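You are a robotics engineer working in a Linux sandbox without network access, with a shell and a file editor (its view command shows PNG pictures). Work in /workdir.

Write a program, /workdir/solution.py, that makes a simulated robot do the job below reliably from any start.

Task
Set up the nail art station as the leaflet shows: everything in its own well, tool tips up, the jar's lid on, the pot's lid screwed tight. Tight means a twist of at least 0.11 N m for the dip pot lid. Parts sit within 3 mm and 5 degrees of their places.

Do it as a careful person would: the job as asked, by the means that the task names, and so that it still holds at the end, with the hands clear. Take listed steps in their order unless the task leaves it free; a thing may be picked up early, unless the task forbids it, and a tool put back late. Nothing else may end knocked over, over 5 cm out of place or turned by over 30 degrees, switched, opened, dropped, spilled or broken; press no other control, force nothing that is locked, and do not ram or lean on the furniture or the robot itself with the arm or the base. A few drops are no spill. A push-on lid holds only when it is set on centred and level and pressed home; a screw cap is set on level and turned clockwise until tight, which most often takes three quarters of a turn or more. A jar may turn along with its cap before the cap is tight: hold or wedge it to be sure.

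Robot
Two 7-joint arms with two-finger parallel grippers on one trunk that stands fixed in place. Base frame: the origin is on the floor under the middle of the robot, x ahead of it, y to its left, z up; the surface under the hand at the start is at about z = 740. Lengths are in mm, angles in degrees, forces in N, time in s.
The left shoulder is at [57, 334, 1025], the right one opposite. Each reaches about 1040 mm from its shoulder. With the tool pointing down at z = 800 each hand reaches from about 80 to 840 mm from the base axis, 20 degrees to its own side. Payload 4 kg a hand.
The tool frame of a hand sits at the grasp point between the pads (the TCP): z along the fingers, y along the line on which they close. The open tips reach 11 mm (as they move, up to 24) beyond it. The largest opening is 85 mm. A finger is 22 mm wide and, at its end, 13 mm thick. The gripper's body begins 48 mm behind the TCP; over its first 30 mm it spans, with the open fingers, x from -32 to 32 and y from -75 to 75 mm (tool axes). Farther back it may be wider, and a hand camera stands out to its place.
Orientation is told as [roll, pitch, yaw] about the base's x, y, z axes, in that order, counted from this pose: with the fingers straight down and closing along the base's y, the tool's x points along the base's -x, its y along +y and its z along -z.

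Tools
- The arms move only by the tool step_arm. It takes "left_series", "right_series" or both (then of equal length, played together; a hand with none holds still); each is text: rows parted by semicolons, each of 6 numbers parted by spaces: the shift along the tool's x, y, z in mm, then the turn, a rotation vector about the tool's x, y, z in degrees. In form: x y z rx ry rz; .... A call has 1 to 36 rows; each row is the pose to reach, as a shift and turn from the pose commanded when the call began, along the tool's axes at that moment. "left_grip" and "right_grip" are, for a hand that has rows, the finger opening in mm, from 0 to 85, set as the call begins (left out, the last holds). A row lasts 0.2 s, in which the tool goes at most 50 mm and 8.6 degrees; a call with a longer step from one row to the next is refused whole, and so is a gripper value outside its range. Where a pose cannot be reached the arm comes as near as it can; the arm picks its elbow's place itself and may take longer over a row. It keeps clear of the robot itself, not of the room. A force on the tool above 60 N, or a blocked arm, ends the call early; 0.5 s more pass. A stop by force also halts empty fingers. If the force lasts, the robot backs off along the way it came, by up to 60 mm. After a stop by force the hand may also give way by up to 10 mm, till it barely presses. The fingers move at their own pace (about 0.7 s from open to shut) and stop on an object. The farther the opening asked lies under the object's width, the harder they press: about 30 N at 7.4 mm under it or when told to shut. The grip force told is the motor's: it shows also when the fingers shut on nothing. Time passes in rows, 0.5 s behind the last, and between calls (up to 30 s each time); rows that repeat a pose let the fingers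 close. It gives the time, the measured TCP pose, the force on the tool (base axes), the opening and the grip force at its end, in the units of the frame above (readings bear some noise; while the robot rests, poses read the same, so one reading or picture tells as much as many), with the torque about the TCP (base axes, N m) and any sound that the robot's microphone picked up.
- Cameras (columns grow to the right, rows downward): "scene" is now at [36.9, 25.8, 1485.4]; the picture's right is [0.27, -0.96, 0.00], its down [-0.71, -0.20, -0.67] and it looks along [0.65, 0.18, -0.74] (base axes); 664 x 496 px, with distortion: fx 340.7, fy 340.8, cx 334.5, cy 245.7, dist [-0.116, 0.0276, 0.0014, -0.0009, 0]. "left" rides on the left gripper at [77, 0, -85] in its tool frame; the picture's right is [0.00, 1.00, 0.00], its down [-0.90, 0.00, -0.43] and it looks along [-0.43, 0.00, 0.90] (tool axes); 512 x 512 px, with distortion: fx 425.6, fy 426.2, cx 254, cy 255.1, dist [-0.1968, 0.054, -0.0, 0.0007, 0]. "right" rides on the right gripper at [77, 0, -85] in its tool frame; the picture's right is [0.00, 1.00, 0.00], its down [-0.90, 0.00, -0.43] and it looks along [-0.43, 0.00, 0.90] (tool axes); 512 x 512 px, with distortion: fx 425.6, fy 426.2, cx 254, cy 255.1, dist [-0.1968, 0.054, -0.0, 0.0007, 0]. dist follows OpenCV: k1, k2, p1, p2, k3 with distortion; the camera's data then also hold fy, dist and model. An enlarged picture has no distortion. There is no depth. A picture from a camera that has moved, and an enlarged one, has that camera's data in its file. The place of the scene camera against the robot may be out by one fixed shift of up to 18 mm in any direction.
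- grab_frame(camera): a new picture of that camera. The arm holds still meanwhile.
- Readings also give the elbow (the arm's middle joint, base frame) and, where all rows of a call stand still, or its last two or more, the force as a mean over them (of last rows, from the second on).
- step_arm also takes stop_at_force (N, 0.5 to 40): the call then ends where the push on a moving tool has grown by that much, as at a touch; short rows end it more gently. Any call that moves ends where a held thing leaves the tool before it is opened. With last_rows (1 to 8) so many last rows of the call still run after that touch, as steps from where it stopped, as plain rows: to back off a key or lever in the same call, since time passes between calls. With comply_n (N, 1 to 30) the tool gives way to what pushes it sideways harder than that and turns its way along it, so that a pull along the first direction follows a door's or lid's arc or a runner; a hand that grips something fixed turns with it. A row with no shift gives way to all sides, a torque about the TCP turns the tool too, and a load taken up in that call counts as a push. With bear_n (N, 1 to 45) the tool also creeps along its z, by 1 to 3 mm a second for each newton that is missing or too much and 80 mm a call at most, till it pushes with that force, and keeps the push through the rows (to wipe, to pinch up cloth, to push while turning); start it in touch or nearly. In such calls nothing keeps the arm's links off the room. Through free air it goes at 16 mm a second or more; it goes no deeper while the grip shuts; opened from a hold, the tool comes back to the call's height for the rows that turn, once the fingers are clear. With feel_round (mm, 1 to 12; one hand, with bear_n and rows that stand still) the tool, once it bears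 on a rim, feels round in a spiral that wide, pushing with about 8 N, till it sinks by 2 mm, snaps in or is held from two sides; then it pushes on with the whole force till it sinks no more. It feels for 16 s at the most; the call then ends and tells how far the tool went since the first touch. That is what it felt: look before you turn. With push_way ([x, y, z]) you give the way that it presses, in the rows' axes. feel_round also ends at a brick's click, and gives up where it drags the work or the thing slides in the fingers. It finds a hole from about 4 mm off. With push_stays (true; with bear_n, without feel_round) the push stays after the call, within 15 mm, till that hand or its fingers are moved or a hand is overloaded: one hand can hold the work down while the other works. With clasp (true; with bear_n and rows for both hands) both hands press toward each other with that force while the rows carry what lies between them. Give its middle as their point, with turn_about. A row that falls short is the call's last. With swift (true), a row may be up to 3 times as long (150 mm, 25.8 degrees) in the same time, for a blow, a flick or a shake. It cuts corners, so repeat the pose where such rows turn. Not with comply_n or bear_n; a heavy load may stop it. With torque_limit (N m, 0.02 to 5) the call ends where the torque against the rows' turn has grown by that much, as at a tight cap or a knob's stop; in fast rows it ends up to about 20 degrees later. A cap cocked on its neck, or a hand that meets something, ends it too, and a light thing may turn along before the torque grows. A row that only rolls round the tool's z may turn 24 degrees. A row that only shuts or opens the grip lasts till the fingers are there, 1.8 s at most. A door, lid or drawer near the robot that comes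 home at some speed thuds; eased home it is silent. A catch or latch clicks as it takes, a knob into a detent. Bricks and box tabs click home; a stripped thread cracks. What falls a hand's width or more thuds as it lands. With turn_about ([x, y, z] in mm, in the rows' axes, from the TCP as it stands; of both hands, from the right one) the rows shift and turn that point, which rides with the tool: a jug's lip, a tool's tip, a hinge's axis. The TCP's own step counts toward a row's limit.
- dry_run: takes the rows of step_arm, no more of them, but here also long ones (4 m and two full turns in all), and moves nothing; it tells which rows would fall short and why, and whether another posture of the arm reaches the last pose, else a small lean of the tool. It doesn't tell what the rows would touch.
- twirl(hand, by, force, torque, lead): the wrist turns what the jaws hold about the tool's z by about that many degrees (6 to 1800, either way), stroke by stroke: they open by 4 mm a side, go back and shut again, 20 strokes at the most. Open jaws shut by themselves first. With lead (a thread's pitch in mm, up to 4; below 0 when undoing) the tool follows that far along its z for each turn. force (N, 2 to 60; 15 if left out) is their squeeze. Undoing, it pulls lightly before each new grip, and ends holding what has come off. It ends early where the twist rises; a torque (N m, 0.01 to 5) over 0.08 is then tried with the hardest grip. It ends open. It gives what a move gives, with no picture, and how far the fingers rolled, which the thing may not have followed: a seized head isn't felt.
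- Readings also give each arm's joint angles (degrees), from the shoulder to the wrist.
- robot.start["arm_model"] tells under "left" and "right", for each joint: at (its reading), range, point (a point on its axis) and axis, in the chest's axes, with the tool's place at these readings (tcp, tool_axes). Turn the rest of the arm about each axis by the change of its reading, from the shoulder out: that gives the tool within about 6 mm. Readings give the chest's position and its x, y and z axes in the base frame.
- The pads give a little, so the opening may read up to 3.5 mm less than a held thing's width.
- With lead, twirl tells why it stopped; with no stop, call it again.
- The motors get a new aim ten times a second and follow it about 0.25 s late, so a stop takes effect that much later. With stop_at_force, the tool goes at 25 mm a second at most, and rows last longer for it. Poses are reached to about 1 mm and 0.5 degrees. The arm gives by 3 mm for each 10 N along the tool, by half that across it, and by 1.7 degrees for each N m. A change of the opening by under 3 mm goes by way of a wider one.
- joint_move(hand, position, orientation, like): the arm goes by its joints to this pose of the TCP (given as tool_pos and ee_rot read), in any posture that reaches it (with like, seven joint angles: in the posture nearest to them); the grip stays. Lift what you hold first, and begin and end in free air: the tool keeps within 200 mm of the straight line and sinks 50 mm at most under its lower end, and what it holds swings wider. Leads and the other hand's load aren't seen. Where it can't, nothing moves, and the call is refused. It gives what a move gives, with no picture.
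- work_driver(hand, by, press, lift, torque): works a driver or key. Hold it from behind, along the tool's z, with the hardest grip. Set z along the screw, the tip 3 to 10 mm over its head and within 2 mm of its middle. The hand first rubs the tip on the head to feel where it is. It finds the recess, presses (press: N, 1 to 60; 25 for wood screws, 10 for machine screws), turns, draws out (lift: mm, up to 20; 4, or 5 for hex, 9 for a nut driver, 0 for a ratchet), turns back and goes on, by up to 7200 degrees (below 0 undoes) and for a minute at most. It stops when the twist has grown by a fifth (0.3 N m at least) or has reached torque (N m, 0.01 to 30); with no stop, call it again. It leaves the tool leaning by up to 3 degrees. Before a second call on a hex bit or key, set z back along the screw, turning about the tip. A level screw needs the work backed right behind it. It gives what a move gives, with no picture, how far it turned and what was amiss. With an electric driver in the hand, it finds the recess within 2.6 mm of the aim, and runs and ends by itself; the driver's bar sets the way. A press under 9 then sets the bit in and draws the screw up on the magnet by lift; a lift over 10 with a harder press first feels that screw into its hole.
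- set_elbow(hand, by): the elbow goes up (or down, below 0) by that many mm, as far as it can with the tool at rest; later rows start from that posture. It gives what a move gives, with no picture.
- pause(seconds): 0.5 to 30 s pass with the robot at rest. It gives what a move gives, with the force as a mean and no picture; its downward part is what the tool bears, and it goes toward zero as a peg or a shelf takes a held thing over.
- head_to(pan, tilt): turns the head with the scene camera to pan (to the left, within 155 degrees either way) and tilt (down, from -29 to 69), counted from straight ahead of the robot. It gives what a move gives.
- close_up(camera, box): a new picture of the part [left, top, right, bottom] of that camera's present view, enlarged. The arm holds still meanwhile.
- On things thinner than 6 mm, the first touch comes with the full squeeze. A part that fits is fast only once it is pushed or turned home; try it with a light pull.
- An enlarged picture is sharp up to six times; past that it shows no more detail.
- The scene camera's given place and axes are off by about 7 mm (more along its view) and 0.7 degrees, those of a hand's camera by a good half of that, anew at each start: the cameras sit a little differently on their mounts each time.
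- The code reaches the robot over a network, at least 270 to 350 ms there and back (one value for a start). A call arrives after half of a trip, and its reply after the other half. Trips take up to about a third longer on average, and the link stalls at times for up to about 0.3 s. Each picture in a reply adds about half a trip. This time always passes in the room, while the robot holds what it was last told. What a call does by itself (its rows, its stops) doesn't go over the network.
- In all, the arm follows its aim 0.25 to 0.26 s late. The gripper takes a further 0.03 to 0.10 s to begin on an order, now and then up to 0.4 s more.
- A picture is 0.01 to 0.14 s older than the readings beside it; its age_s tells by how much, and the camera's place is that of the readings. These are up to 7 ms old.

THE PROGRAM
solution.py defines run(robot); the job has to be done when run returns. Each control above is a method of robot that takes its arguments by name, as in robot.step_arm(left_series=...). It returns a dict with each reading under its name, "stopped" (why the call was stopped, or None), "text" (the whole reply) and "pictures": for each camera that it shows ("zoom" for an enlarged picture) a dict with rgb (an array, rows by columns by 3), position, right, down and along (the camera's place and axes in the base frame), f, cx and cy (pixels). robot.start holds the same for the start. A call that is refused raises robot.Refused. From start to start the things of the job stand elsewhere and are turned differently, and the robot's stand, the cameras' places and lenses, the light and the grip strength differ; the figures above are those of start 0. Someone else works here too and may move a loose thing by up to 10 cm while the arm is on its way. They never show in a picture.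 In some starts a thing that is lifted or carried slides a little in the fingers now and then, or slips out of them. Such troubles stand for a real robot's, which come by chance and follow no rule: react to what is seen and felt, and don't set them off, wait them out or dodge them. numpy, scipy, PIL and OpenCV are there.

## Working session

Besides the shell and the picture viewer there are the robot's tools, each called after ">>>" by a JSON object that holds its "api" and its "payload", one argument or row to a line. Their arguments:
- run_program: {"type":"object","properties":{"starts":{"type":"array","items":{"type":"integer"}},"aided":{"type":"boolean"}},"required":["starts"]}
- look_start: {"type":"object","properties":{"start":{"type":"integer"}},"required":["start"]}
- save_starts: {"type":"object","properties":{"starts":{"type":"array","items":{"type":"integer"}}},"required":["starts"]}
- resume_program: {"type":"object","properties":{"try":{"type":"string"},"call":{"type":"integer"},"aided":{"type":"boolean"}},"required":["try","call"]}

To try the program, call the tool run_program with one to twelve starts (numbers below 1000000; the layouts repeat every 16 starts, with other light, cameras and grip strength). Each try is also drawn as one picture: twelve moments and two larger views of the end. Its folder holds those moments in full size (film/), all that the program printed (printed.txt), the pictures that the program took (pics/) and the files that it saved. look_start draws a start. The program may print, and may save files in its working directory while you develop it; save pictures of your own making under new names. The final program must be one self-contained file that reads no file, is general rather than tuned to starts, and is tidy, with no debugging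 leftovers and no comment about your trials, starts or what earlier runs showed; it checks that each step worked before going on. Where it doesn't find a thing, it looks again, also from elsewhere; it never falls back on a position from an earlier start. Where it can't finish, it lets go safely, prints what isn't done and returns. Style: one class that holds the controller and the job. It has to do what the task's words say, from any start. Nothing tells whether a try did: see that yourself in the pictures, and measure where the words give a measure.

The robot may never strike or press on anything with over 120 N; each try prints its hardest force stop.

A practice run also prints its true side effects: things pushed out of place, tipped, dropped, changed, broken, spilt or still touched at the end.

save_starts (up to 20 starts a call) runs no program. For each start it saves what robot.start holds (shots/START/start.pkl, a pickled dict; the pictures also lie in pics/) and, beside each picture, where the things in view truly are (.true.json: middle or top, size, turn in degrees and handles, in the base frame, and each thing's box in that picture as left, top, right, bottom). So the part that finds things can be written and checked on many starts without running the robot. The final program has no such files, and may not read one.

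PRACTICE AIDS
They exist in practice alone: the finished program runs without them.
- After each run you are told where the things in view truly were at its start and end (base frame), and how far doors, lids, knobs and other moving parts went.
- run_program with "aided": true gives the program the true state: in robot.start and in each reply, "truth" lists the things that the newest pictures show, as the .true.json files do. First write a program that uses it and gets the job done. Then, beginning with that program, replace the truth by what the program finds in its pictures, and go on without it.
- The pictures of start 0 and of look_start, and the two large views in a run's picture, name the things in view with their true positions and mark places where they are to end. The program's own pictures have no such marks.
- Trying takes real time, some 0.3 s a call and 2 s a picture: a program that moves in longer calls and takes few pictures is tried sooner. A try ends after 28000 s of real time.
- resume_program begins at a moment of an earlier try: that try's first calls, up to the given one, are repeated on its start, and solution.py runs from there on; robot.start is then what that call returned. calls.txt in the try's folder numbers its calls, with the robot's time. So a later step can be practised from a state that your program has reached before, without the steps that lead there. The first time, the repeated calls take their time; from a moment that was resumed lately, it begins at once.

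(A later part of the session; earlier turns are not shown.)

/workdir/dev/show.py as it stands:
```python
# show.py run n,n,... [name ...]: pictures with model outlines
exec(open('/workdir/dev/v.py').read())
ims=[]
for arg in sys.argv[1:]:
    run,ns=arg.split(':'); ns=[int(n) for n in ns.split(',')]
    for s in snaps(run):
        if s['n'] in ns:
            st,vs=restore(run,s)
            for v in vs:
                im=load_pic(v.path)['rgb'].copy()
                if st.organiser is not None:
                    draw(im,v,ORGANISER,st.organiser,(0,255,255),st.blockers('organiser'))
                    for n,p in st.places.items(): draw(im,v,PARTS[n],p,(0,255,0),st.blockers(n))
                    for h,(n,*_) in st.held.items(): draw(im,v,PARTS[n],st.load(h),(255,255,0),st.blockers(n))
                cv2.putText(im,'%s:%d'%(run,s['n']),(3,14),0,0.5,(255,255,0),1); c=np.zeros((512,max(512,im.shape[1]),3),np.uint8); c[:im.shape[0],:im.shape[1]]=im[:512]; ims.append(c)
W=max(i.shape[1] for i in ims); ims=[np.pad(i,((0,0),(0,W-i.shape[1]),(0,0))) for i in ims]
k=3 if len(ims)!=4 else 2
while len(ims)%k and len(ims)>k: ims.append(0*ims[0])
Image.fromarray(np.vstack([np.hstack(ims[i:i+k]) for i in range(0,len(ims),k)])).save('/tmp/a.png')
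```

>>> {"api": "run_program", "payload": {
  "starts": [2,3,4,5,6,7,9,10],
  "aided": true
}}

```text
start 2: the program ran to its end; ended at 988 s after 497 calls; force stops 0; side effects: none; picture: runs/012_start2/film.png
truly, at the start (base frame, mm): desk organiser middle [504.0, 8.0, 757.0], turned -91.0 degrees; amber polish bottle middle [755.0, -181.0, 778.0], turned -176.0 degrees; ivory polish bottle middle [531.0, -251.0, 778.0], turned -155.0 degrees; jade polish bottle middle [716.0, -257.0, 778.0], turned 152.0 degrees; cocoa polish bottle middle [528.0, -191.0, 778.0], turned -170.0 degrees; mixing saucer middle [708.0, -59.0, 749.0], turned -42.0 degrees; dip pot middle [654.0, 153.0, 772.0], turned -94.0 degrees; wipes jar middle [676.0, 407.0, 769.0], turned -99.0 degrees; wipes jar lid middle [511.0, 414.0, 755.0], turned 14.0 degrees; marbling tool middle [582.0, 293.0, 758.0], turned -57.0 degrees; striping brush middle [607.0, 261.0, 758.0], turned -57.0 degrees; flat brush middle [559.0, 326.0, 758.0], turned -57.0 degrees; dip pot lid middle [452.0, -235.0, 747.0], turned 98.0 degrees; brush rest middle [572.0, 286.0, 749.0], turned -57.0 degrees; pleated filter middle [598.0, -465.0, 750.0], turned -94.0 degrees; wrist rest middle [483.0, -520.0, 757.0], turned -92.0 degrees
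truly, at the end (base frame, mm): desk organiser middle [504.0, 8.0, 757.0], turned -91.0 degrees; amber polish bottle middle [465.0, 127.0, 794.0], turned -118.0 degrees; ivory polish bottle middle [463.0, 74.0, 794.0], turned -91.0 degrees; jade polish bottle middle [463.0, 22.0, 794.0], turned -90.0 degrees; cocoa polish bottle middle [462.0, -30.0, 794.0], turned 175.0 degrees; mixing saucer middle [464.0, -99.0, 776.0], turned -90.0 degrees; dip pot middle [547.0, 118.0, 784.0], turned -91.0 degrees; wipes jar middle [546.0, 40.0, 783.0], turned -129.0 degrees; wipes jar lid middle [545.0, 41.0, 820.0], turned -16.0 degrees; marbling tool middle [549.0, -32.0, 813.0], turned -121.0 degrees; striping brush middle [548.0, -72.0, 816.0], turned 14.0 degrees; flat brush middle [548.0, -112.0, 811.0], turned -91.0 degrees; dip pot lid middle [547.0, 118.0, 814.0], turned -36.0 degrees; wrist rest middle [483.0, -520.0, 757.0], turned -92.0 degrees; teal mailer right front ear middle [465.0, 574.0, 741.0], turned to -0.0 degrees (shut 90.0, open 0.0); teal mailer right outer wall middle [543.0, 565.0, 741.0], turned to -0.0 degrees (shut 90.0, open 0.0)
truly, parts that move: teal mailer right front ear turns from 90 (shut) to 0 (open) degrees: -0 at the start, -0 to -0 on the way, -0 at the end; teal mailer right outer wall turns from 90 (shut) to 0 (open) degrees: -0 at the start, -0 to -0 on the way, -0 at the end; teal mailer right wall top turns from 90 (shut) to 0 (open) degrees: -0 at the start, -0 to -0 on the way, -0 at the end; teal mailer right inner wall turns from 90 (shut) to 0 (open) degrees: -0 at the start, -0 to -0 on the way, -0 at the end; teal mailer right back ear turns from 90 (shut) to 0 (open) degrees: 0 at the start, 0 to 0 on the way, 0 at the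 end; teal mailer right lid wing turns from 90 (shut) to 0 (open) degrees: 0 at the start, 0 to 0 on the way, 0 at the end
424 striping brush it did not go in
not done: []

start 3: the program ran to its end; ended at 2746 s after 1603 calls; force stops 0; side effects: none; picture: runs/012_start3/film.png
truly, at the start (base frame, mm): desk organiser middle [394.0, -4.0, 757.0], turned -95.0 degrees; amber polish bottle middle [377.0, -233.0, 778.0], turned -26.0 degrees; ivory polish bottle middle [632.0, -244.0, 778.0], turned 57.0 degrees; jade polish bottle middle [304.0, -255.0, 778.0], turned -116.0 degrees; cocoa polish bottle middle [452.0, -204.0, 778.0], turned -144.0 degrees; mixing saucer middle [528.0, -270.0, 749.0], turned 107.0 degrees; dip pot middle [547.0, 21.0, 772.0], turned 134.0 degrees; wipes jar middle [592.0, 351.0, 769.0], turned -135.0 degrees; wipes jar lid middle [575.0, 196.0, 755.0], turned -127.0 degrees; marbling tool middle [405.0, 296.0, 758.0], turned -58.0 degrees; striping brush middle [429.0, 264.0, 758.0], turned -58.0 degrees; flat brush middle [382.0, 329.0, 758.0], turned -58.0 degrees; dip pot lid middle [707.0, -293.0, 747.0], turned 179.0 degrees; brush rest middle [395.0, 289.0, 749.0], turned -58.0 degrees; station leaflet middle [766.0, 69.0, 873.0], turned -92.0 degrees; pleated filter middle [448.0, -515.0, 750.0], turned -94.0 degrees
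truly, at the end (base frame, mm): desk organiser middle [394.0, -4.0, 757.0], turned -95.0 degrees; amber polish bottle middle [362.0, 118.0, 794.0], turned -1.0 degrees; ivory polish bottle middle [358.0, 64.0, 794.0], turned 175.0 degrees; jade polish bottle middle [354.0, 12.0, 794.0], turned 175.0 degrees; cocoa polish bottle middle [348.0, -40.0, 794.0], turned -130.0 degrees; mixing saucer middle [345.0, -108.0, 776.0], turned -91.0 degrees; dip pot middle [445.0, 102.0, 784.0], turned 85.0 degrees; wipes jar middle [438.0, 24.0, 783.0], turned -170.0 degrees; wipes jar lid middle [437.0, 24.0, 820.0], turned -137.0 degrees; marbling tool middle [436.0, -48.0, 813.0], turned -125.0 degrees; striping brush middle [432.0, -87.0, 816.0], turned 155.0 degrees; flat brush middle [429.0, -127.0, 811.0], turned -95.0 degrees; dip pot lid middle [445.0, 102.0, 814.0], turned 84.0 degrees; pleated filter middle [448.0, -515.0, 750.0], turned -94.0 degrees; teal mailer right back ear middle [471.0, 524.0, 741.0], turned to 0.0 degrees (shut 90.0, open 0.0); pleated filter middle [448.0, -630.0, 750.0], turned -85.0 degrees
truly, parts that move: teal mailer right back ear turns from 90 (shut) to 0 (open) degrees: 0 at the start, 0 to 0 on the way, 0 at the end; teal mailer back wall turns from 90 (shut) to 0 (open) degrees: -0 at the start, -0 to -0 on the way, -0 at the end; teal mailer right outer wall turns from 90 (shut) to 0 (open) degrees: -0 at the start, -0 to -0 on the way, -0 at the end; teal mailer right lid wing turns from 90 (shut) to 0 (open) degrees: 0 at the start, 0 to 0 on the way, 0 at the end; teal mailer right inner wall turns from 90 (shut) to 0 (open) degrees: -0 at the start, -0 to -0 on the way, -0 at the end; teal mailer right wall top turns from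 90 (shut) to 0 (open) degrees: -0 at the start, -0 to -0 on the way, -0 at the end
79 jar lid it was moved
459 striping brush it did not go in
638 striping brush it did not go in
818 striping brush it did not go in
not done: []

start 4: the program ran to its end; ended at 64 s after 25 calls; force stops 0; side effects: none; picture: runs/012_start4/film.png
truly, at the start (base frame, mm): desk organiser middle [443.0, 171.0, 757.0], turned -91.0 degrees; amber polish bottle middle [534.0, -34.0, 778.0], turned -23.0 degrees; ivory polish bottle middle [591.0, 233.0, 778.0], turned -29.0 degrees; jade polish bottle middle [490.0, -189.0, 778.0], turned 67.0 degrees; cocoa polish bottle middle [361.0, -179.0, 778.0], turned 176.0 degrees; mixing saucer middle [574.0, -146.0, 749.0], turned 36.0 degrees; dip pot middle [547.0, 513.0, 772.0], turned 9.0 degrees; wipes jar middle [697.0, 423.0, 769.0], turned 165.0 degrees; wipes jar lid middle [591.0, 45.0, 755.0], turned 27.0 degrees; marbling tool middle [505.0, 407.0, 758.0], turned -73.0 degrees; striping brush middle [520.0, 369.0, 758.0], turned -73.0 degrees; flat brush middle [492.0, 445.0, 758.0], turned -73.0 degrees; dip pot lid middle [611.0, 166.0, 747.0], turned 162.0 degrees; brush rest middle [494.0, 403.0, 749.0], turned -73.0 degrees; teal mailer right inner wall middle [443.0, 605.0, 741.0], turned to -0.0 degrees (shut 90.0, open 0.0); teal mailer right wall top middle [443.0, 635.0, 741.0], turned to -0.0 degrees (shut 90.0, open 0.0)
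truly, at the end (base frame, mm): desk organiser middle [443.0, 171.0, 757.0], turned -91.0 degrees; amber polish bottle middle [534.0, -34.0, 778.0], turned -23.0 degrees; ivory polish bottle middle [591.0, 233.0, 778.0], turned -29.0 degrees; jade polish bottle middle [490.0, -189.0, 778.0], turned 67.0 degrees; cocoa polish bottle middle [361.0, -179.0, 778.0], turned 176.0 degrees; mixing saucer middle [574.0, -146.0, 749.0], turned 36.0 degrees; dip pot middle [547.0, 513.0, 772.0], turned 9.0 degrees; wipes jar middle [697.0, 423.0, 769.0], turned 165.0 degrees; wipes jar lid middle [591.0, 45.0, 755.0], turned 27.0 degrees; marbling tool middle [505.0, 407.0, 758.0], turned -73.0 degrees; striping brush middle [520.0, 369.0, 758.0], turned -73.0 degrees; flat brush middle [492.0, 445.0, 758.0], turned -73.0 degrees; dip pot lid middle [611.0, 166.0, 747.0], turned 162.0 degrees; dust collector case middle [433.0, -670.0, 780.0], turned -90.0 degrees; teal mailer right inner wall middle [443.0, 605.0, 741.0], turned to -0.0 degrees (shut 90.0, open 0.0); pleated filter middle [498.0, -480.0, 750.0], turned -85.0 degrees
truly, parts that move: teal mailer right inner wall turns from 90 (shut) to 0 (open) degrees: -0 at the start, -0 to -0 on the way, -0 at the end; teal mailer right wall top turns from 90 (shut) to 0 (open) degrees: -0 at the start, -0 to -0 on the way, -0 at the end; teal mailer right outer wall turns from 90 (shut) to 0 (open) degrees: -0 at the start, -0 to -0 on the way, -0 at the end
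8 the organiser is not where it was
15 the organiser is not where it was
24 the organiser is not where it was
not done: ['jar', 'pot', 'jar lid', 'pot lid', 'saucer', 'cocoa', 'jade', 'ivory', 'amber', 'flat brush', 'striping brush', 'marbling tool']

start 5: the program ran to its end; ended at 746 s after 355 calls; force stops 0; side effects: none; picture: runs/012_start5/film.png
truly, at the start (base frame, mm): desk organiser middle [382.0, -7.0, 757.0], turned -82.0 degrees; amber polish bottle middle [372.0, -246.0, 778.0], turned 5.0 degrees; ivory polish bottle middle [459.0, -223.0, 778.0], turned -91.0 degrees; jade polish bottle middle [383.0, -309.0, 778.0], turned 145.0 degrees; cocoa polish bottle middle [551.0, -95.0, 778.0], turned 157.0 degrees; mixing saucer middle [535.0, -171.0, 749.0], turned 105.0 degrees; dip pot middle [355.0, 418.0, 772.0], turned -51.0 degrees; wipes jar middle [525.0, 417.0, 769.0], turned 57.0 degrees; wipes jar lid middle [716.0, 223.0, 755.0], turned 53.0 degrees; marbling tool middle [452.0, 284.0, 758.0], turned -121.0 degrees; striping brush middle [434.0, 249.0, 758.0], turned -121.0 degrees; flat brush middle [471.0, 320.0, 758.0], turned -121.0 degrees; dip pot lid middle [555.0, 39.0, 747.0], turned -154.0 degrees; brush rest middle [442.0, 291.0, 749.0], turned -121.0 degrees; teal mailer right inner wall middle [393.0, 505.0, 741.0], turned to -0.0 degrees (shut 90.0, open 0.0); teal mailer right wall top middle [393.0, 535.0, 741.0], turned to -0.0 degrees (shut 90.0, open 0.0)
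truly, at the end (base frame, mm): desk organiser middle [382.0, -7.0, 757.0], turned -82.0 degrees; amber polish bottle middle [324.0, 104.0, 794.0], turned 44.0 degrees; ivory polish bottle middle [331.0, 51.0, 794.0], turned 8.0 degrees; jade polish bottle middle [339.0, 0.0, 794.0], turned -173.0 degrees; cocoa polish bottle middle [345.0, -52.0, 794.0], turned 150.0 degrees; mixing saucer middle [357.0, -118.0, 776.0], turned -81.0 degrees; dip pot middle [406.0, 108.0, 784.0], turned -83.0 degrees; wipes jar middle [418.0, 30.0, 783.0], turned 19.0 degrees; wipes jar lid middle [418.0, 30.0, 820.0], turned 46.0 degrees; marbling tool middle [432.0, -40.0, 813.0], turned -112.0 degrees; striping brush middle [437.0, -79.0, 816.0], turned -97.0 degrees; flat brush middle [443.0, -119.0, 811.0], turned -81.0 degrees; dip pot lid middle [406.0, 108.0, 814.0], turned 18.0 degrees; pleated filter middle [448.0, -580.0, 750.0], turned -85.0 degrees; teal mailer right back ear middle [471.0, 574.0, 741.0], turned to 0.0 degrees (shut 90.0, open 0.0); pleated filter middle [448.0, -465.0, 750.0], turned -94.0 degrees
truly, parts that move: teal mailer right inner wall turns from 90 (shut) to 0 (open) degrees: -0 at the start, -0 to -0 on the way, -0 at the end; teal mailer right wall top turns from 90 (shut) to 0 (open) degrees: -0 at the start, -0 to -0 on the way, -0 at the end; teal mailer right back ear turns from 90 (shut) to 0 (open) degrees: 0 at the start, 0 to 0 on the way, 0 at the end; teal mailer right outer wall turns from 90 (shut) to 0 (open) degrees: -0 at the start, -0 to -0 on the way, -0 at the end; teal mailer right lid wing turns from 90 (shut) to 0 (open) degrees: 0 at the start, 0 to 0 on the way, 0 at the end
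not done: []

start 6: the program ran to its end; ended at 1038 s after 532 calls; force stops 0; side effects: none; picture: runs/012_start6/film.png
truly, at the start (base frame, mm): desk organiser middle [498.0, 90.0, 757.0], turned -90.0 degrees; amber polish bottle middle [373.0, 14.0, 778.0], turned 39.0 degrees; ivory polish bottle middle [668.0, -253.0, 778.0], turned -107.0 degrees; jade polish bottle middle [659.0, -21.0, 778.0], turned -57.0 degrees; cocoa polish bottle middle [714.0, 40.0, 778.0], turned -97.0 degrees; mixing saucer middle [678.0, -145.0, 749.0], turned -104.0 degrees; dip pot middle [709.0, 231.0, 772.0], turned -23.0 degrees; wipes jar middle [676.0, 404.0, 769.0], turned 134.0 degrees; wipes jar lid middle [672.0, 119.0, 755.0], turned 22.0 degrees; marbling tool middle [503.0, 392.0, 758.0], turned -99.0 degrees; striping brush middle [500.0, 352.0, 758.0], turned -99.0 degrees; flat brush middle [508.0, 431.0, 758.0], turned -99.0 degrees; dip pot lid middle [509.0, -211.0, 747.0], turned 158.0 degrees; brush rest middle [492.0, 394.0, 749.0], turned -99.0 degrees; teal mailer right inner wall middle [493.0, 554.0, 741.0], turned to -0.0 degrees (shut 90.0, open 0.0); pleated filter middle [548.0, -415.0, 750.0], turned -94.0 degrees
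truly, at the end (base frame, mm): desk organiser middle [498.0, 90.0, 757.0], turned -90.0 degrees; amber polish bottle middle [456.0, 208.0, 794.0], turned 49.0 degrees; ivory polish bottle middle [457.0, 155.0, 794.0], turned -1.0 degrees; jade polish bottle middle [457.0, 103.0, 794.0], turned 1.0 degrees; cocoa polish bottle middle [456.0, 51.0, 794.0], turned -82.0 degrees; mixing saucer middle [458.0, -17.0, 776.0], turned -90.0 degrees; dip pot middle [538.0, 199.0, 784.0], turned -89.0 degrees; wipes jar middle [539.0, 122.0, 783.0], turned 100.0 degrees; wipes jar lid middle [539.0, 121.0, 820.0], turned 20.0 degrees; marbling tool middle [544.0, 50.0, 813.0], turned -121.0 degrees; striping brush middle [543.0, 10.0, 816.0], turned -16.0 degrees; flat brush middle [543.0, -30.0, 811.0], turned -90.0 degrees; dip pot lid middle [538.0, 199.0, 814.0], turned 13.0 degrees; wrist rest middle [433.0, -470.0, 757.0], turned -92.0 degrees; teal mailer right inner wall middle [493.0, 554.0, 741.0], turned to -0.0 degrees (shut 90.0, open 0.0); teal mailer right wall top middle [493.0, 585.0, 741.0], turned to -0.0 degrees (shut 90.0, open 0.0)
truly, parts that move: teal mailer right inner wall turns from 90 (shut) to 0 (open) degrees: -0 at the start, -0 to -0 on the way, -0 at the end; teal mailer right wall top turns from 90 (shut) to 0 (open) degrees: -0 at the start, -0 to -0 on the way, -0 at the end; teal mailer right outer wall turns from 90 (shut) to 0 (open) degrees: -0 at the start, -0 to -0 on the way, -0 at the end; teal mailer right lid wing turns from 90 (shut) to 0 (open) degrees: 0 at the start, 0 to 0 on the way, 0 at the end
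448 striping brush it did not go in
not done: []

start 7: the program ran to its end; ended at 1535 s after 802 calls; force stops 0; side effects: none; picture: runs/012_start7/film.png
truly, at the start (base frame, mm): desk organiser middle [439.0, 12.0, 757.0], turned -92.0 degrees; amber polish bottle middle [450.0, -282.0, 778.0], turned 170.0 degrees; ivory polish bottle middle [453.0, -194.0, 778.0], turned 138.0 degrees; jade polish bottle middle [335.0, -182.0, 778.0], turned 85.0 degrees; cocoa polish bottle middle [649.0, -160.0, 778.0], turned 26.0 degrees; mixing saucer middle [597.0, -16.0, 749.0], turned -110.0 degrees; dip pot middle [628.0, 311.0, 772.0], turned 13.0 degrees; wipes jar middle [585.0, 438.0, 769.0], turned 137.0 degrees; wipes jar lid middle [330.0, 241.0, 755.0], turned -110.0 degrees; marbling tool middle [494.0, 270.0, 758.0], turned -64.0 degrees; striping brush middle [514.0, 236.0, 758.0], turned -64.0 degrees; flat brush middle [475.0, 306.0, 758.0], turned -64.0 degrees; dip pot lid middle [350.0, -257.0, 747.0], turned -97.0 degrees; brush rest middle [483.0, 265.0, 749.0], turned -64.0 degrees; pleated filter middle [498.0, -465.0, 750.0], turned -94.0 degrees; teal mailer right inner wall middle [443.0, 505.0, 741.0], turned to -0.0 degrees (shut 90.0, open 0.0)
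truly, at the end (base frame, mm): desk organiser middle [439.0, 12.0, 757.0], turned -93.0 degrees; amber polish bottle middle [403.0, 132.0, 794.0], turned -163.0 degrees; ivory polish bottle middle [401.0, 79.0, 794.0], turned 178.0 degrees; jade polish bottle middle [397.0, 27.0, 794.0], turned 177.0 degrees; cocoa polish bottle middle [395.0, -25.0, 794.0], turned 52.0 degrees; mixing saucer middle [394.0, -93.0, 776.0], turned -92.0 degrees; dip pot middle [484.0, 120.0, 784.0], turned -94.0 degrees; wipes jar middle [481.0, 41.0, 783.0], turned 104.0 degrees; wipes jar lid middle [480.0, 42.0, 820.0], turned -114.0 degrees; marbling tool middle [482.0, -30.0, 813.0], turned -123.0 degrees; striping brush middle [480.0, -69.0, 816.0], turned 162.0 degrees; flat brush middle [479.0, -110.0, 811.0], turned -93.0 degrees; dip pot lid middle [484.0, 120.0, 814.0], turned 95.0 degrees; pleated filter middle [498.0, -580.0, 750.0], turned -85.0 degrees; wrist rest middle [383.0, -520.0, 757.0], turned -92.0 degrees; teal mailer right outer wall middle [443.0, 565.0, 741.0], turned to -0.0 degrees (shut 90.0, open 0.0)
truly, parts that move: teal mailer right inner wall turns from 90 (shut) to 0 (open) degrees: -0 at the start, -0 to -0 on the way, -0 at the end; teal mailer right outer wall turns from 90 (shut) to 0 (open) degrees: -0 at the start, -0 to -0 on the way, -0 at the end; teal mailer right wall top turns from 90 (shut) to 0 (open) degrees: -0 at the start, -0 to -0 on the way, -0 at the end; teal mailer right lid wing turns from 90 (shut) to 0 (open) degrees: 0 at the start, 0 to 0 on the way, 0 at the end; teal mailer right back ear turns from 90 (shut) to 0 (open) degrees: 0 at the start, 0 to 0 on the way, 0 at the end
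434 striping brush it did not go in
581 striping brush it did not go in
717 striping brush it did not go in
not done: []

start 9: the program ran to its end; ended at 1764 s after 620 calls; force stops 0; side effects: none; picture: runs/012_start9/film.png
truly, at the start (base frame, mm): desk organiser middle [427.0, 93.0, 757.0], turned -98.0 degrees; amber polish bottle middle [498.0, -157.0, 778.0], turned -90.0 degrees; ivory polish bottle middle [551.0, -111.0, 778.0], turned 106.0 degrees; jade polish bottle middle [469.0, -256.0, 778.0], turned 32.0 degrees; cocoa polish bottle middle [347.0, -115.0, 778.0], turned -94.0 degrees; mixing saucer middle [698.0, -156.0, 749.0], turned -52.0 degrees; dip pot middle [677.0, 276.0, 772.0], turned 91.0 degrees; wipes jar middle [570.0, 481.0, 769.0], turned 113.0 degrees; wipes jar lid middle [589.0, 194.0, 755.0], turned -52.0 degrees; marbling tool middle [489.0, 345.0, 758.0], turned -100.0 degrees; striping brush middle [485.0, 305.0, 758.0], turned -100.0 degrees; flat brush middle [494.0, 385.0, 758.0], turned -100.0 degrees; dip pot lid middle [582.0, 17.0, 747.0], turned -133.0 degrees; brush rest middle [477.0, 347.0, 749.0], turned -100.0 degrees; teal mailer right inner wall middle [443.0, 555.0, 741.0], turned to -0.0 degrees (shut 90.0, open 0.0); teal mailer right wall top middle [443.0, 585.0, 741.0], turned to -0.0 degrees (shut 90.0, open 0.0)
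truly, at the end (base frame, mm): desk organiser middle [427.0, 93.0, 757.0], turned -98.0 degrees; amber polish bottle middle [401.0, 215.0, 794.0], turned -83.0 degrees; ivory polish bottle middle [393.0, 162.0, 794.0], turned 173.0 degrees; jade polish bottle middle [388.0, 110.0, 794.0], turned 82.0 degrees; cocoa polish bottle middle [380.0, 60.0, 794.0], turned -57.0 degrees; mixing saucer middle [374.0, -8.0, 776.0], turned -96.0 degrees; dip pot middle [479.0, 197.0, 788.0], turned 83.0 degrees; wipes jar middle [471.0, 119.0, 783.0], turned 92.0 degrees; wipes jar lid middle [470.0, 119.0, 820.0], turned -73.0 degrees; marbling tool middle [467.0, 48.0, 813.0], turned -127.0 degrees; striping brush middle [461.0, 9.0, 816.0], turned -112.0 degrees; flat brush middle [456.0, -31.0, 811.0], turned -98.0 degrees; dip pot lid middle [582.0, 17.0, 747.0], turned -133.0 degrees; teal mailer right inner wall middle [443.0, 555.0, 741.0], turned to -0.0 degrees (shut 90.0, open 0.0); pleated filter middle [498.0, -530.0, 750.0], turned -85.0 degrees; teal mailer right wall top middle [443.0, 585.0, 741.0], turned to -0.0 degrees (shut 90.0, open 0.0)
truly, parts that move: teal mailer right inner wall turns from 90 (shut) to 0 (open) degrees: -0 at the start, -0 to -0 on the way, -0 at the end; teal mailer right wall top turns from 90 (shut) to 0 (open) degrees: -0 at the start, -0 to -0 on the way, -0 at the end; teal mailer right outer wall turns from 90 (shut) to 0 (open) degrees: -0 at the start, -0 to -0 on the way, -0 at the end; teal mailer right back ear turns from 90 (shut) to 0 (open) degrees: 0 at the start, 0 to 0 on the way, 0 at the end; teal mailer right lid wing turns from 90 (shut) to 0 (open) degrees: 0 at the start, 0 to 0 on the way, 0 at the end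; teal mailer right front ear turns from 90 (shut) to 0 (open) degrees: -0 at the start, -0 to -0 on the way, -0 at the end
59 pot it slipped out of the fingers
103 pot it was not found
145 pot it was not found
188 pot it was not found
not done: ['pot', 'pot lid']

start 10: the program ran to its end; ended at 780 s after 395 calls; force stops 0; side effects: none; picture: runs/012_start10/film.png
truly, at the start (base frame, mm): desk organiser middle [501.0, 65.0, 757.0], turned -89.0 degrees; amber polish bottle middle [732.0, -230.0, 778.0], turned 64.0 degrees; ivory polish bottle middle [413.0, -289.0, 778.0], turned 72.0 degrees; jade polish bottle middle [363.0, 57.0, 778.0], turned -122.0 degrees; cocoa polish bottle middle [658.0, -25.0, 778.0], turned -76.0 degrees; mixing saucer middle [443.0, -180.0, 749.0], turned -85.0 degrees; dip pot middle [679.0, -106.0, 772.0], turned 99.0 degrees; wipes jar middle [669.0, 431.0, 769.0], turned -115.0 degrees; wipes jar lid middle [543.0, -188.0, 755.0], turned -164.0 degrees; marbling tool middle [537.0, 301.0, 758.0], turned -95.0 degrees; striping brush middle [536.0, 261.0, 758.0], turned -95.0 degrees; flat brush middle [539.0, 341.0, 758.0], turned -95.0 degrees; dip pot lid middle [531.0, -278.0, 747.0], turned 173.0 degrees; brush rest middle [525.0, 302.0, 749.0], turned -95.0 degrees; teal mailer right inner wall middle [493.0, 504.0, 741.0], turned to -0.0 degrees (shut 90.0, open 0.0); teal mailer right wall top middle [493.0, 535.0, 741.0], turned to -0.0 degrees (shut 90.0, open 0.0)
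truly, at the end (base frame, mm): desk organiser middle [501.0, 65.0, 757.0], turned -89.0 degrees; amber polish bottle middle [457.0, 181.0, 794.0], turned 96.0 degrees; ivory polish bottle middle [458.0, 128.0, 794.0], turned 179.0 degrees; jade polish bottle middle [459.0, 76.0, 794.0], turned -89.0 degrees; cocoa polish bottle middle [461.0, 24.0, 794.0], turned -44.0 degrees; mixing saucer middle [464.0, -44.0, 776.0], turned -88.0 degrees; dip pot middle [538.0, 176.0, 784.0], turned 91.0 degrees; wipes jar middle [540.0, 98.0, 783.0], turned -161.0 degrees; wipes jar lid middle [540.0, 99.0, 820.0], turned -148.0 degrees; marbling tool middle [547.0, 26.0, 813.0], turned -89.0 degrees; striping brush middle [548.0, -14.0, 816.0], turned -104.0 degrees; flat brush middle [548.0, -54.0, 811.0], turned -89.0 degrees; dip pot lid middle [538.0, 176.0, 814.0], turned 25.0 degrees; wrist rest middle [433.0, -520.0, 757.0], turned -92.0 degrees; teal mailer right outer wall middle [493.0, 565.0, 741.0], turned to -0.0 degrees (shut 90.0, open 0.0); teal mailer right wall top middle [493.0, 535.0, 741.0], turned to -0.0 degrees (shut 90.0, open 0.0)
truly, parts that move: teal mailer right inner wall turns from 90 (shut) to 0 (open) degrees: -0 at the start, -0 to -0 on the way, -0 at the end; teal mailer right wall top turns from 90 (shut) to 0 (open) degrees: -0 at the start, -0 to -0 on the way, -0 at the end; teal mailer right outer wall turns from 90 (shut) to 0 (open) degrees: -0 at the start, -0 to -0 on the way, -0 at the end; teal mailer right front ear turns from 90 (shut) to 0 (open) degrees: -0 at the start, -0 to -0 on the way, -0 at the end; teal mailer right lid wing turns from 90 (shut) to 0 (open) degrees: 0 at the start, 0 to 0 on the way, 0 at the end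; teal mailer right back ear turns from 90 (shut) to 0 (open) degrees: 0 at the start, 0 to 0 on the way, 0 at the end
34 jar it was moved
not done: []
```

```bash
cd /workdir; grep -v '^   \.' runs/012_start2/trace.txt | awk '$1>=355 && $1<=470' | cut -c1-170 | head -90
```

```text
355 t727 r808 lower striping brush 25.46 [0.8, 0.1]
360 t734 r813 lower striping brush 25.56 [-0.5, -1.1]
362 t737 r816 lower striping brush 25.66 [0.5, 0.4]
365 t742 r820 lower striping brush 25.46 [0.7, 0.4]
370 t749 r825 lower striping brush 25.36 [0.3, 0.0]
372 t753 r828 lower striping brush 25.36 [-0.2, 0.6]
375 t756 r833 load striping brush [-0.1, 0.0, -0.2] [-0.0, 0.1, -0.0] err[-0.2, -3.5, -1.4] true@-106.0/8
375 t756 r833 organiser [-0.2, 0.0, 0.3, 0.0, 0.0, -0.1]
378 t763 r837 lower striping brush 25.46 [-0.3, -0.1]
381 t768 r841 lower striping brush 25.46 [0.5, -0.9]
385 t774 r846 lower striping brush 25.26 [0.0, -0.4]
387 t778 r848 lower striping brush 25.46 [-0.9, -0.5]
392 t784 r853 lower striping brush 25.46 [1.3, -0.2]
395 t788 r857 load striping brush [-0.0, -0.1, -0.2] [0.0, 0.1, 0.0] err[-0.9, -3.5, -1.6] true@-106.0/8
395 t788 r857 organiser [-0.2, -0.1, -0.0, 0.0, 0.0, -0.0]
398 t794 r862 lower striping brush 25.72 [0.2, 0.2]
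402 t800 r866 lower striping brush 25.62 [-0.2, -0.1]
407 t807 r871 lower striping brush 25.61 [0.3, -0.5]
409 t811 r874 lower striping brush 25.61 [0.4, 0.0]
411 t815 r877 lower striping brush 25.81 [0.1, 0.2]
414 t819 r880 lower striping brush 25.62 [0.6, 0.6]
416 t823 r883 lower striping brush 25.62 [0.5, -1.1]
420 t829 r887 lower striping brush 25.62 [-0.5, 0.9]
422 t832 r890 lower striping brush 25.72 [0.1, -0.1]
424 t836 r893 lower striping brush 25.92 [0.2, -0.7]
424 t836 r893 SETBACK striping brush it did not go in @insert<put_away
427 t842 r898 load striping brush [11.8, -0.3, 2.0] [0.2, 8.1, 0.1] err[-0.9, 1.5, -2.6] true@-60.0/69
437 t861 r914 find striping brush 0.66 0.82 [447.4, -174.0, 758.0]@-60.5/90.0 err[-6.2, 2.0, 14.0] true@43.0/90
437 t861 r917 find marbling tool 0.70 0.77 [540.0, 262.5, 744.0]@33.4/90.0 err[13.9, 6.4, -14.0] true@-57.0/90
437 t861 r917 choose striping brush right [119.5, 0.0, 0.0] cost=9.52 relay=None
439 t873 r922 find striping brush 0.84 0.79 [453.9, -176.5, 744.0]@-60.7/90.0 err[0.1, -0.6, 0.0] true@43.0/90
439 t873 r922 sight striping brush 15.64 [453.9, -176.5, 744.0]@-60.7/90.0 err[0.1, -0.6, 0.0] true@43.0/90
439 t873 r922 choose striping brush right [119.3, 0.0, 0.0] cost=5.88 relay=None
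442 t877 r925 sight striping brush 0.32 [453.7, -176.4, 744.2]@-60.5/90.0 err[0.1, -0.4, 0.2] true@43.0/90
445 t881 r927 closed striping brush 7.80 err[-0.3, 1.2, 0.2] true@-137.0/90
447 t888 r934 load striping brush [0.3, 0.0, -0.1] [-0.0, -0.2, 0.2] err[-0.2, -0.5, 0.5] true@89.0/45
452 t900 r942 closed striping brush 7.40 err[0.6, -0.8, 0.1] true@89.0/45
458 t911 r952 load striping brush [-0.3, -0.8, -0.6] [0.3, 0.2, 0.0] err[0.9, 0.7, -0.1] true@14.0/0
458 t911 r952 organiser [-0.3, 0.2, -0.5, 0.0, 0.0, 0.2]
462 t922 r960 lower striping brush 0.23 [-0.6, -0.0]
465 t925 r963 organiser [0.2, -0.1, 0.3, 0.0, 0.0, 0.1]
465 t925 r963 in place striping brush True [-0.7, -0.1] 0.00 err[0.5, 0.8, 0.3] true@14.0/0
465 t925 r963 choose marbling tool left [-146.6, 0.0, 0.0] cost=20.51 relay=None
467 t929 r967 find marbling tool 0.82 0.87 [526.3, 255.5, 758.0]@33.7/90.0 err[0.0, -0.3, 0.0] true@-57.0/90
467 t929 r967 sight marbling tool 20.83 [526.3, 255.5, 758.0]@33.7/90.0 err[0.0, -0.3, 0.0] true@-57.0/90
467 t929 r967 choose marbling tool left [-146.3, 0.0, 0.0] cost=15.75 relay=None
470 t934 r970 sight marbling tool 0.51 [526.5, 256.0, 758.0]@33.6/90.0 err[0.2, 0.1, -0.0] true@-57.0/90
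```

```bash
cd /workdir; grep -v '^   \.' runs/012_start4/trace.txt | cut -c1-170 | head -30; python3 dev/show.py 012_start4:8,15,24 2>&1 | tail -3
```

```text
6 t13 r22 leaflets [778.6, 194.8, 740.0]@-96.5
8 t22 r32 SETBACK the organiser is not where it was @sight_organiser<calibrate<calibrate<get_ready
13 t29 r47 leaflets [778.6, 194.9, 740.0]@-96.5
15 t38 r56 SETBACK the organiser is not where it was @sight_organiser<calibrate<calibrate<get_ready
20 t45 r75 leaflets [778.6, 194.9, 740.0]@-96.5
24 t60 r90 SETBACK the organiser is not where it was @sight_organiser<calibrate<calibrate<get_ready
```

View /tmp/a.png

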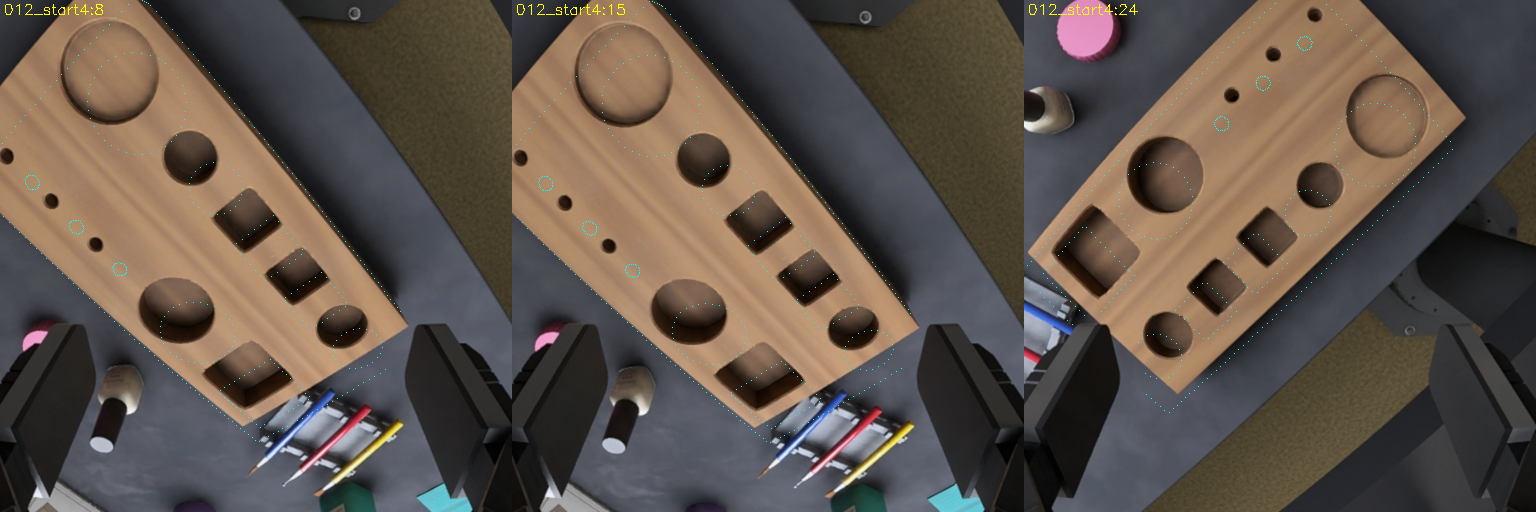

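```bash
cd /workdir; awk '($1=="." && $2>=322 && $2<=350) || ($1!="." && $1>=318 && $1<=350)' runs/012_start2/trace.txt | cut -c1-250
```

```text
321 t672 r755 lower striping brush 24.92 [0.5, 0.1]
   . 322 t673 step r n1  -> [548.4, -72.9, 879.0] [-0.2, 8.3, -105.8] w7.7 F[0.2, -0.2, 0.3] M[0.02, -0.02, -0.02] j[19, 38, -8, 85, -1, 52, 50] 
   . 323 t676 step r n23 {'stop_at_force': 2.5} -> [548.1, -72.5, 874.0] [-0.2, 8.3, -105.8] w7.7 F[0.0, 0.5, -0.2] M[-0.01, 0.01, -0.02] j[19, 39, -9, 85, -1, 51, 50] stopped in row 10 (right hand): the force on the tool changed by as much as was as
323 t676 r758 lower striping brush 24.92 [0.3, 0.6]
   . 324 t678 step r n6  -> [548.9, -72.9, 934.5] [-0.5, 7.6, -105.8] w7.7 F[0.7, -0.2, 0.3] M[0.02, 0.0, 0.01] j[19, 35, -9, 79, -1, 61, 49] 
   . 325 t679 step r n1  -> [548.2, -72.0, 922.4] [-0.7, 8.1, -106.4] w7.7 F[-0.6, 0.2, -0.5] M[-0.03, -0.01, 0.03] j[19, 36, -9, 81, -2, 59, 49] 
326 t679 r763 load striping brush [-0.2, -0.2, -0.4] [0.0, 0.1, 0.1] err[-0.7, -3.1, -2.2] true@-107.0/8
326 t679 r763 organiser [-0.4, -0.2, 0.1, 0.0, 0.0, -0.1]
   . 327 t681 step r n1  -> [548.5, -72.3, 906.2] [0.0, 7.8, -105.8] w7.7 F[0.3, 0.8, 1.0] M[-0.04, 0.01, -0.01] j[19, 37, -9, 82, -1, 56, 49] 
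   . 328 t683 step r n6 {'stop_at_force': 4} -> [548.1, -71.8, 878.1] [-0.8, 8.0, -105.9] w7.7 F[0.1, 0.0, 0.1] M[0.02, 0.0, 0.05] j[19, 39, -9, 84, -1, 53, 49] 
   . 329 t684 step r n1  -> [549.1, -72.2, 880.2] [-0.2, 7.9, -106.2] w7.7 F[0.4, -0.9, 0.2] M[0.04, 0.06, 0.02] j[19, 39, -9, 84, -1, 52, 49] 
   . 330 t685 step r n1  -> [547.8, -72.0, 879.7] [-0.3, 7.9, -106.2] w7.7 F[0.2, 1.1, -0.1] M[0.02, 0.01, -0.01] j[19, 39, -9, 84, -1, 52, 49] 
   . 331 t688 step r n23 {'stop_at_force': 2.5} -> [547.8, -72.1, 874.0] [-0.3, 7.9, -106.2] w7.7 F[0.8, 0.7, 0.1] M[-0.02, 0.02, -0.01] j[19, 39, -9, 85, -1, 52, 49] stopped in row 10 (right hand): the force on the tool changed by as much as was ask
331 t688 r771 lower striping brush 25.17 [-0.3, -0.2]
   . 332 t689 step r n1  -> [548.5, -70.2, 879.2] [-0.7, 7.8, -105.8] w7.7 F[0.5, 0.2, -0.4] M[0.02, -0.03, 0.04] j[19, 39, -9, 84, -1, 53, 49] 
   . 333 t692 step r n23 {'stop_at_force': 2.5} -> [548.4, -70.0, 874.1] [-0.6, 7.9, -105.9] w7.7 F[0.6, 0.4, 0.4] M[-0.02, -0.01, 0.0] j[19, 39, -9, 84, -1, 52, 49] stopped in row 10 (right hand): the force on the tool changed by as much as was aske
333 t692 r775 lower striping brush 25.27 [-0.2, 0.8]
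   . 334 t693 step r n1  -> [546.4, -71.9, 879.2] [-0.6, 7.8, -105.8] w7.7 F[-0.2, -0.4, -0.6] M[-0.01, -0.02, -0.01] j[19, 39, -9, 84, -1, 53, 49] 
   . 335 t694 step r n1  -> [548.0, -71.8, 879.0] [-0.1, 8.0, -106.3] w7.7 F[-0.1, 0.7, 0.2] M[-0.02, -0.01, -0.01] j[19, 39, -9, 85, -1, 52, 48] 
   . 336 t695 step r n1  -> [546.6, -72.2, 879.2] [-0.6, 7.8, -105.8] w7.7 F[0.9, 0.0, 0.2] M[-0.04, 0.0, -0.01] j[19, 39, -9, 84, -1, 53, 49] 
   . 337 t698 step r n23 {'stop_at_force': 2.5} -> [547.2, -72.1, 874.1] [-0.6, 7.9, -105.8] w7.7 F[-0.9, 0.6, 0.5] M[0.02, -0.03, -0.01] j[19, 39, -9, 84, -1, 52, 49] stopped in row 10 (right hand): the force on the tool changed by as much as was as
337 t698 r781 lower striping brush 25.27 [-0.2, -0.1]
   . 338 t699 step r n1  -> [547.5, -73.8, 878.5] [-0.6, 7.8, -106.4] w7.7 F[-0.3, 0.0, 0.5] M[0.0, 0.05, 0.02] j[19, 39, -9, 84, -1, 52, 49] 
   . 339 t700 step r n1  -> [548.9, -72.2, 879.8] [-0.1, 8.0, -105.8] w7.7 F[0.4, -0.1, 0.5] M[-0.01, -0.03, -0.01] j[19, 39, -9, 84, 0, 52, 49] 
   . 340 t701 step r n1  -> [547.7, -73.6, 878.8] [-0.6, 7.8, -105.8] w7.7 F[-0.6, 0.4, 0.2] M[0.0, 0.02, 0.03] j[18, 39, -9, 84, -1, 53, 49] 
   . 341 t702 step r n1  -> [548.8, -73.4, 880.0] [-0.6, 7.8, -106.3] w7.7 F[-0.9, 0.1, 0.2] M[-0.01, -0.02, 0.0] j[19, 39, -9, 84, -1, 53, 49] 
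   . 342 t705 step r n23 {'stop_at_force': 2.5} -> [549.2, -73.1, 874.2] [-0.5, 7.9, -106.3] w7.7 F[-0.1, -0.5, 0.5] M[0.0, -0.03, -0.03] j[19, 39, -9, 84, -1, 52, 49] stopped in row 10 (right hand): the force on the tool changed by as much as was as
342 t705 r788 lower striping brush 25.37 [0.7, 0.1]
   . 343 t706 step r n1  -> [550.0, -71.7, 879.6] [-0.6, 7.8, -106.3] w7.7 F[-0.8, 0.6, 0.3] M[0.03, 0.01, -0.05] j[19, 39, -9, 84, -1, 53, 48] 
   . 344 t708 step r n23 {'stop_at_force': 2.5} -> [549.6, -72.1, 874.2] [-0.4, 7.9, -106.3] w7.7 F[-0.1, -0.3, 0.3] M[0.0, 0.01, 0.0] j[19, 39, -9, 84, 0, 52, 48] stopped in row 9 (right hand): the force on the tool changed by as much as was asked; 
344 t708 r792 lower striping brush 25.37 [0.1, -0.2]
   . 345 t711 step r n6  -> [548.5, -72.0, 934.7] [-0.3, 8.0, -105.8] w7.7 F[0.9, -0.2, 0.2] M[0.03, 0.01, 0.01] j[18, 35, -10, 80, -1, 60, 48] 
   . 346 t712 step r n1  -> [547.9, -72.2, 921.0] [-0.3, 8.0, -105.8] w7.7 F[0.8, -0.2, 0.3] M[-0.03, 0.02, 0.0] j[18, 36, -10, 81, 0, 58, 48] 
347 t712 r796 load striping brush [0.0, 0.0, -0.2] [-0.0, 0.1, -0.0] err[-0.9, -3.5, -2.4] true@-106.0/8
347 t712 r797 organiser [0.7, 0.2, 0.0, 0.0, 0.0, 0.1]
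   . 348 t714 step r n1  -> [549.1, -71.7, 906.2] [-0.7, 7.9, -106.4] w7.7 F[0.2, -0.5, -0.3] M[0.03, -0.03, 0.01] j[18, 37, -10, 82, -1, 57, 48] 
   . 349 t716 step r n6 {'stop_at_force': 4} -> [548.3, -73.8, 878.6] [-0.6, 7.8, -105.9] w7.7 F[-0.4, 0.0, 0.1] M[-0.02, 0.06, 0.0] j[18, 39, -10, 84, 0, 53, 49] 
   . 350 t717 step r n1  -> [548.2, -72.4, 879.2] [-0.4, 7.9, -105.8] w7.7 F[0.4, -0.7, 0.4] M[0.03, -0.01, -0.01] j[18, 39, -10, 84, 0, 52, 48] 
```

```bash
cd /workdir; for s in 2 3 5 6 7 9 10; do echo == $s; grep -E 'load (strip|flat|marb)' runs/012_start$s/trace.txt | awk '{print}' | grep -vE '\[-?0\.[0-9], -?0\.[0-9], -?0\.[0-9]\] \[-?0\.[0-9], -?0\.[0-9], -?0\.[0-9]\]' | cut -c1-150 | head -8; done; python3 dev/show.py 012_start2:305,306,307,308,309,310,311,312,326 2>&1 | tail -3
```

```text
== 2
312 t657 r742 load striping brush [-12.6, 0.9, 1.2] [-0.4, -7.6, -0.4] err[-0.6, -3.2, -2.3] true@-106.0/0
427 t842 r898 load striping brush [11.8, -0.3, 2.0] [0.2, 8.1, 0.1] err[-0.9, 1.5, -2.6] true@-60.0/69
== 3
333 t684 r756 load striping brush [-12.8, 1.1, 0.7] [-0.4, -8.5, -0.4] err[-0.4, -2.8, -1.4] true@-110.0/0
462 t875 r917 load striping brush [12.2, -0.5, 3.4] [0.2, 8.9, 0.1] err[-0.3, 1.9, -1.9] true@-61.0/70
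498 t947 r973 load striping brush [-11.8, 1.0, 1.4] [-0.4, -7.7, -0.3] err[-0.3, -1.7, -2.2] true@-19.0/0
641 t1156 r1151 load striping brush [11.5, -0.6, 2.1] [0.2, 7.5, 0.2] err[-0.8, 1.4, -2.3] true@31.0/71
681 t1237 r1224 load striping brush [-11.7, 1.0, 1.6] [-0.4, -7.3, -0.3] err[-0.8, -2.8, -3.0] true@70.0/0
821 t1446 r1394 load striping brush [11.4, -0.7, 1.9] [0.3, 7.5, 0.2] err[-1.4, 1.7, -3.0] true@120.0/70
858 t1520 r1450 load striping brush [-11.6, 1.1, 0.9] [-0.5, -7.3, -0.4] err[-0.1, -2.6, -0.8] true@160.0/0
990 t1716 r1614 load striping brush [10.8, -0.7, 2.3] [0.4, 6.7, 0.3] err[-0.9, 2.8, -2.2] true@-150.0/70
== 5
303 t637 r717 load striping brush [-1.6, -0.1, -0.2] [-0.0, -0.4, 0.1] err[0.7, 0.0, -0.4] true@-180.0/45
== 6
312 t650 r740 load striping brush [-11.3, 1.5, 2.3] [-0.4, -7.3, -0.3] err[-0.1, -3.0, -1.1] true@-106.0/0
== 7
324 t686 r770 load striping brush [-12.0, 0.4, 1.4] [-0.2, -7.3, -0.1] err[-0.2, -2.6, -2.7] true@-108.0/0
469 t942 r987 load striping brush [-11.8, 0.4, 0.9] [-0.2, -7.5, -0.1] err[-0.4, -2.3, -2.3] true@-18.0/0
614 t1193 r1199 load striping brush [-11.6, 0.4, 0.6] [-0.2, -7.6, -0.1] err[-0.3, -2.4, -2.1] true@73.0/0
== 9
== 10
342 t674 r780 load striping brush [0.6, -0.2, -1.0] [-0.0, -0.1, 0.1] err[-0.1, 0.4, -0.4] true@180.0/45
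```

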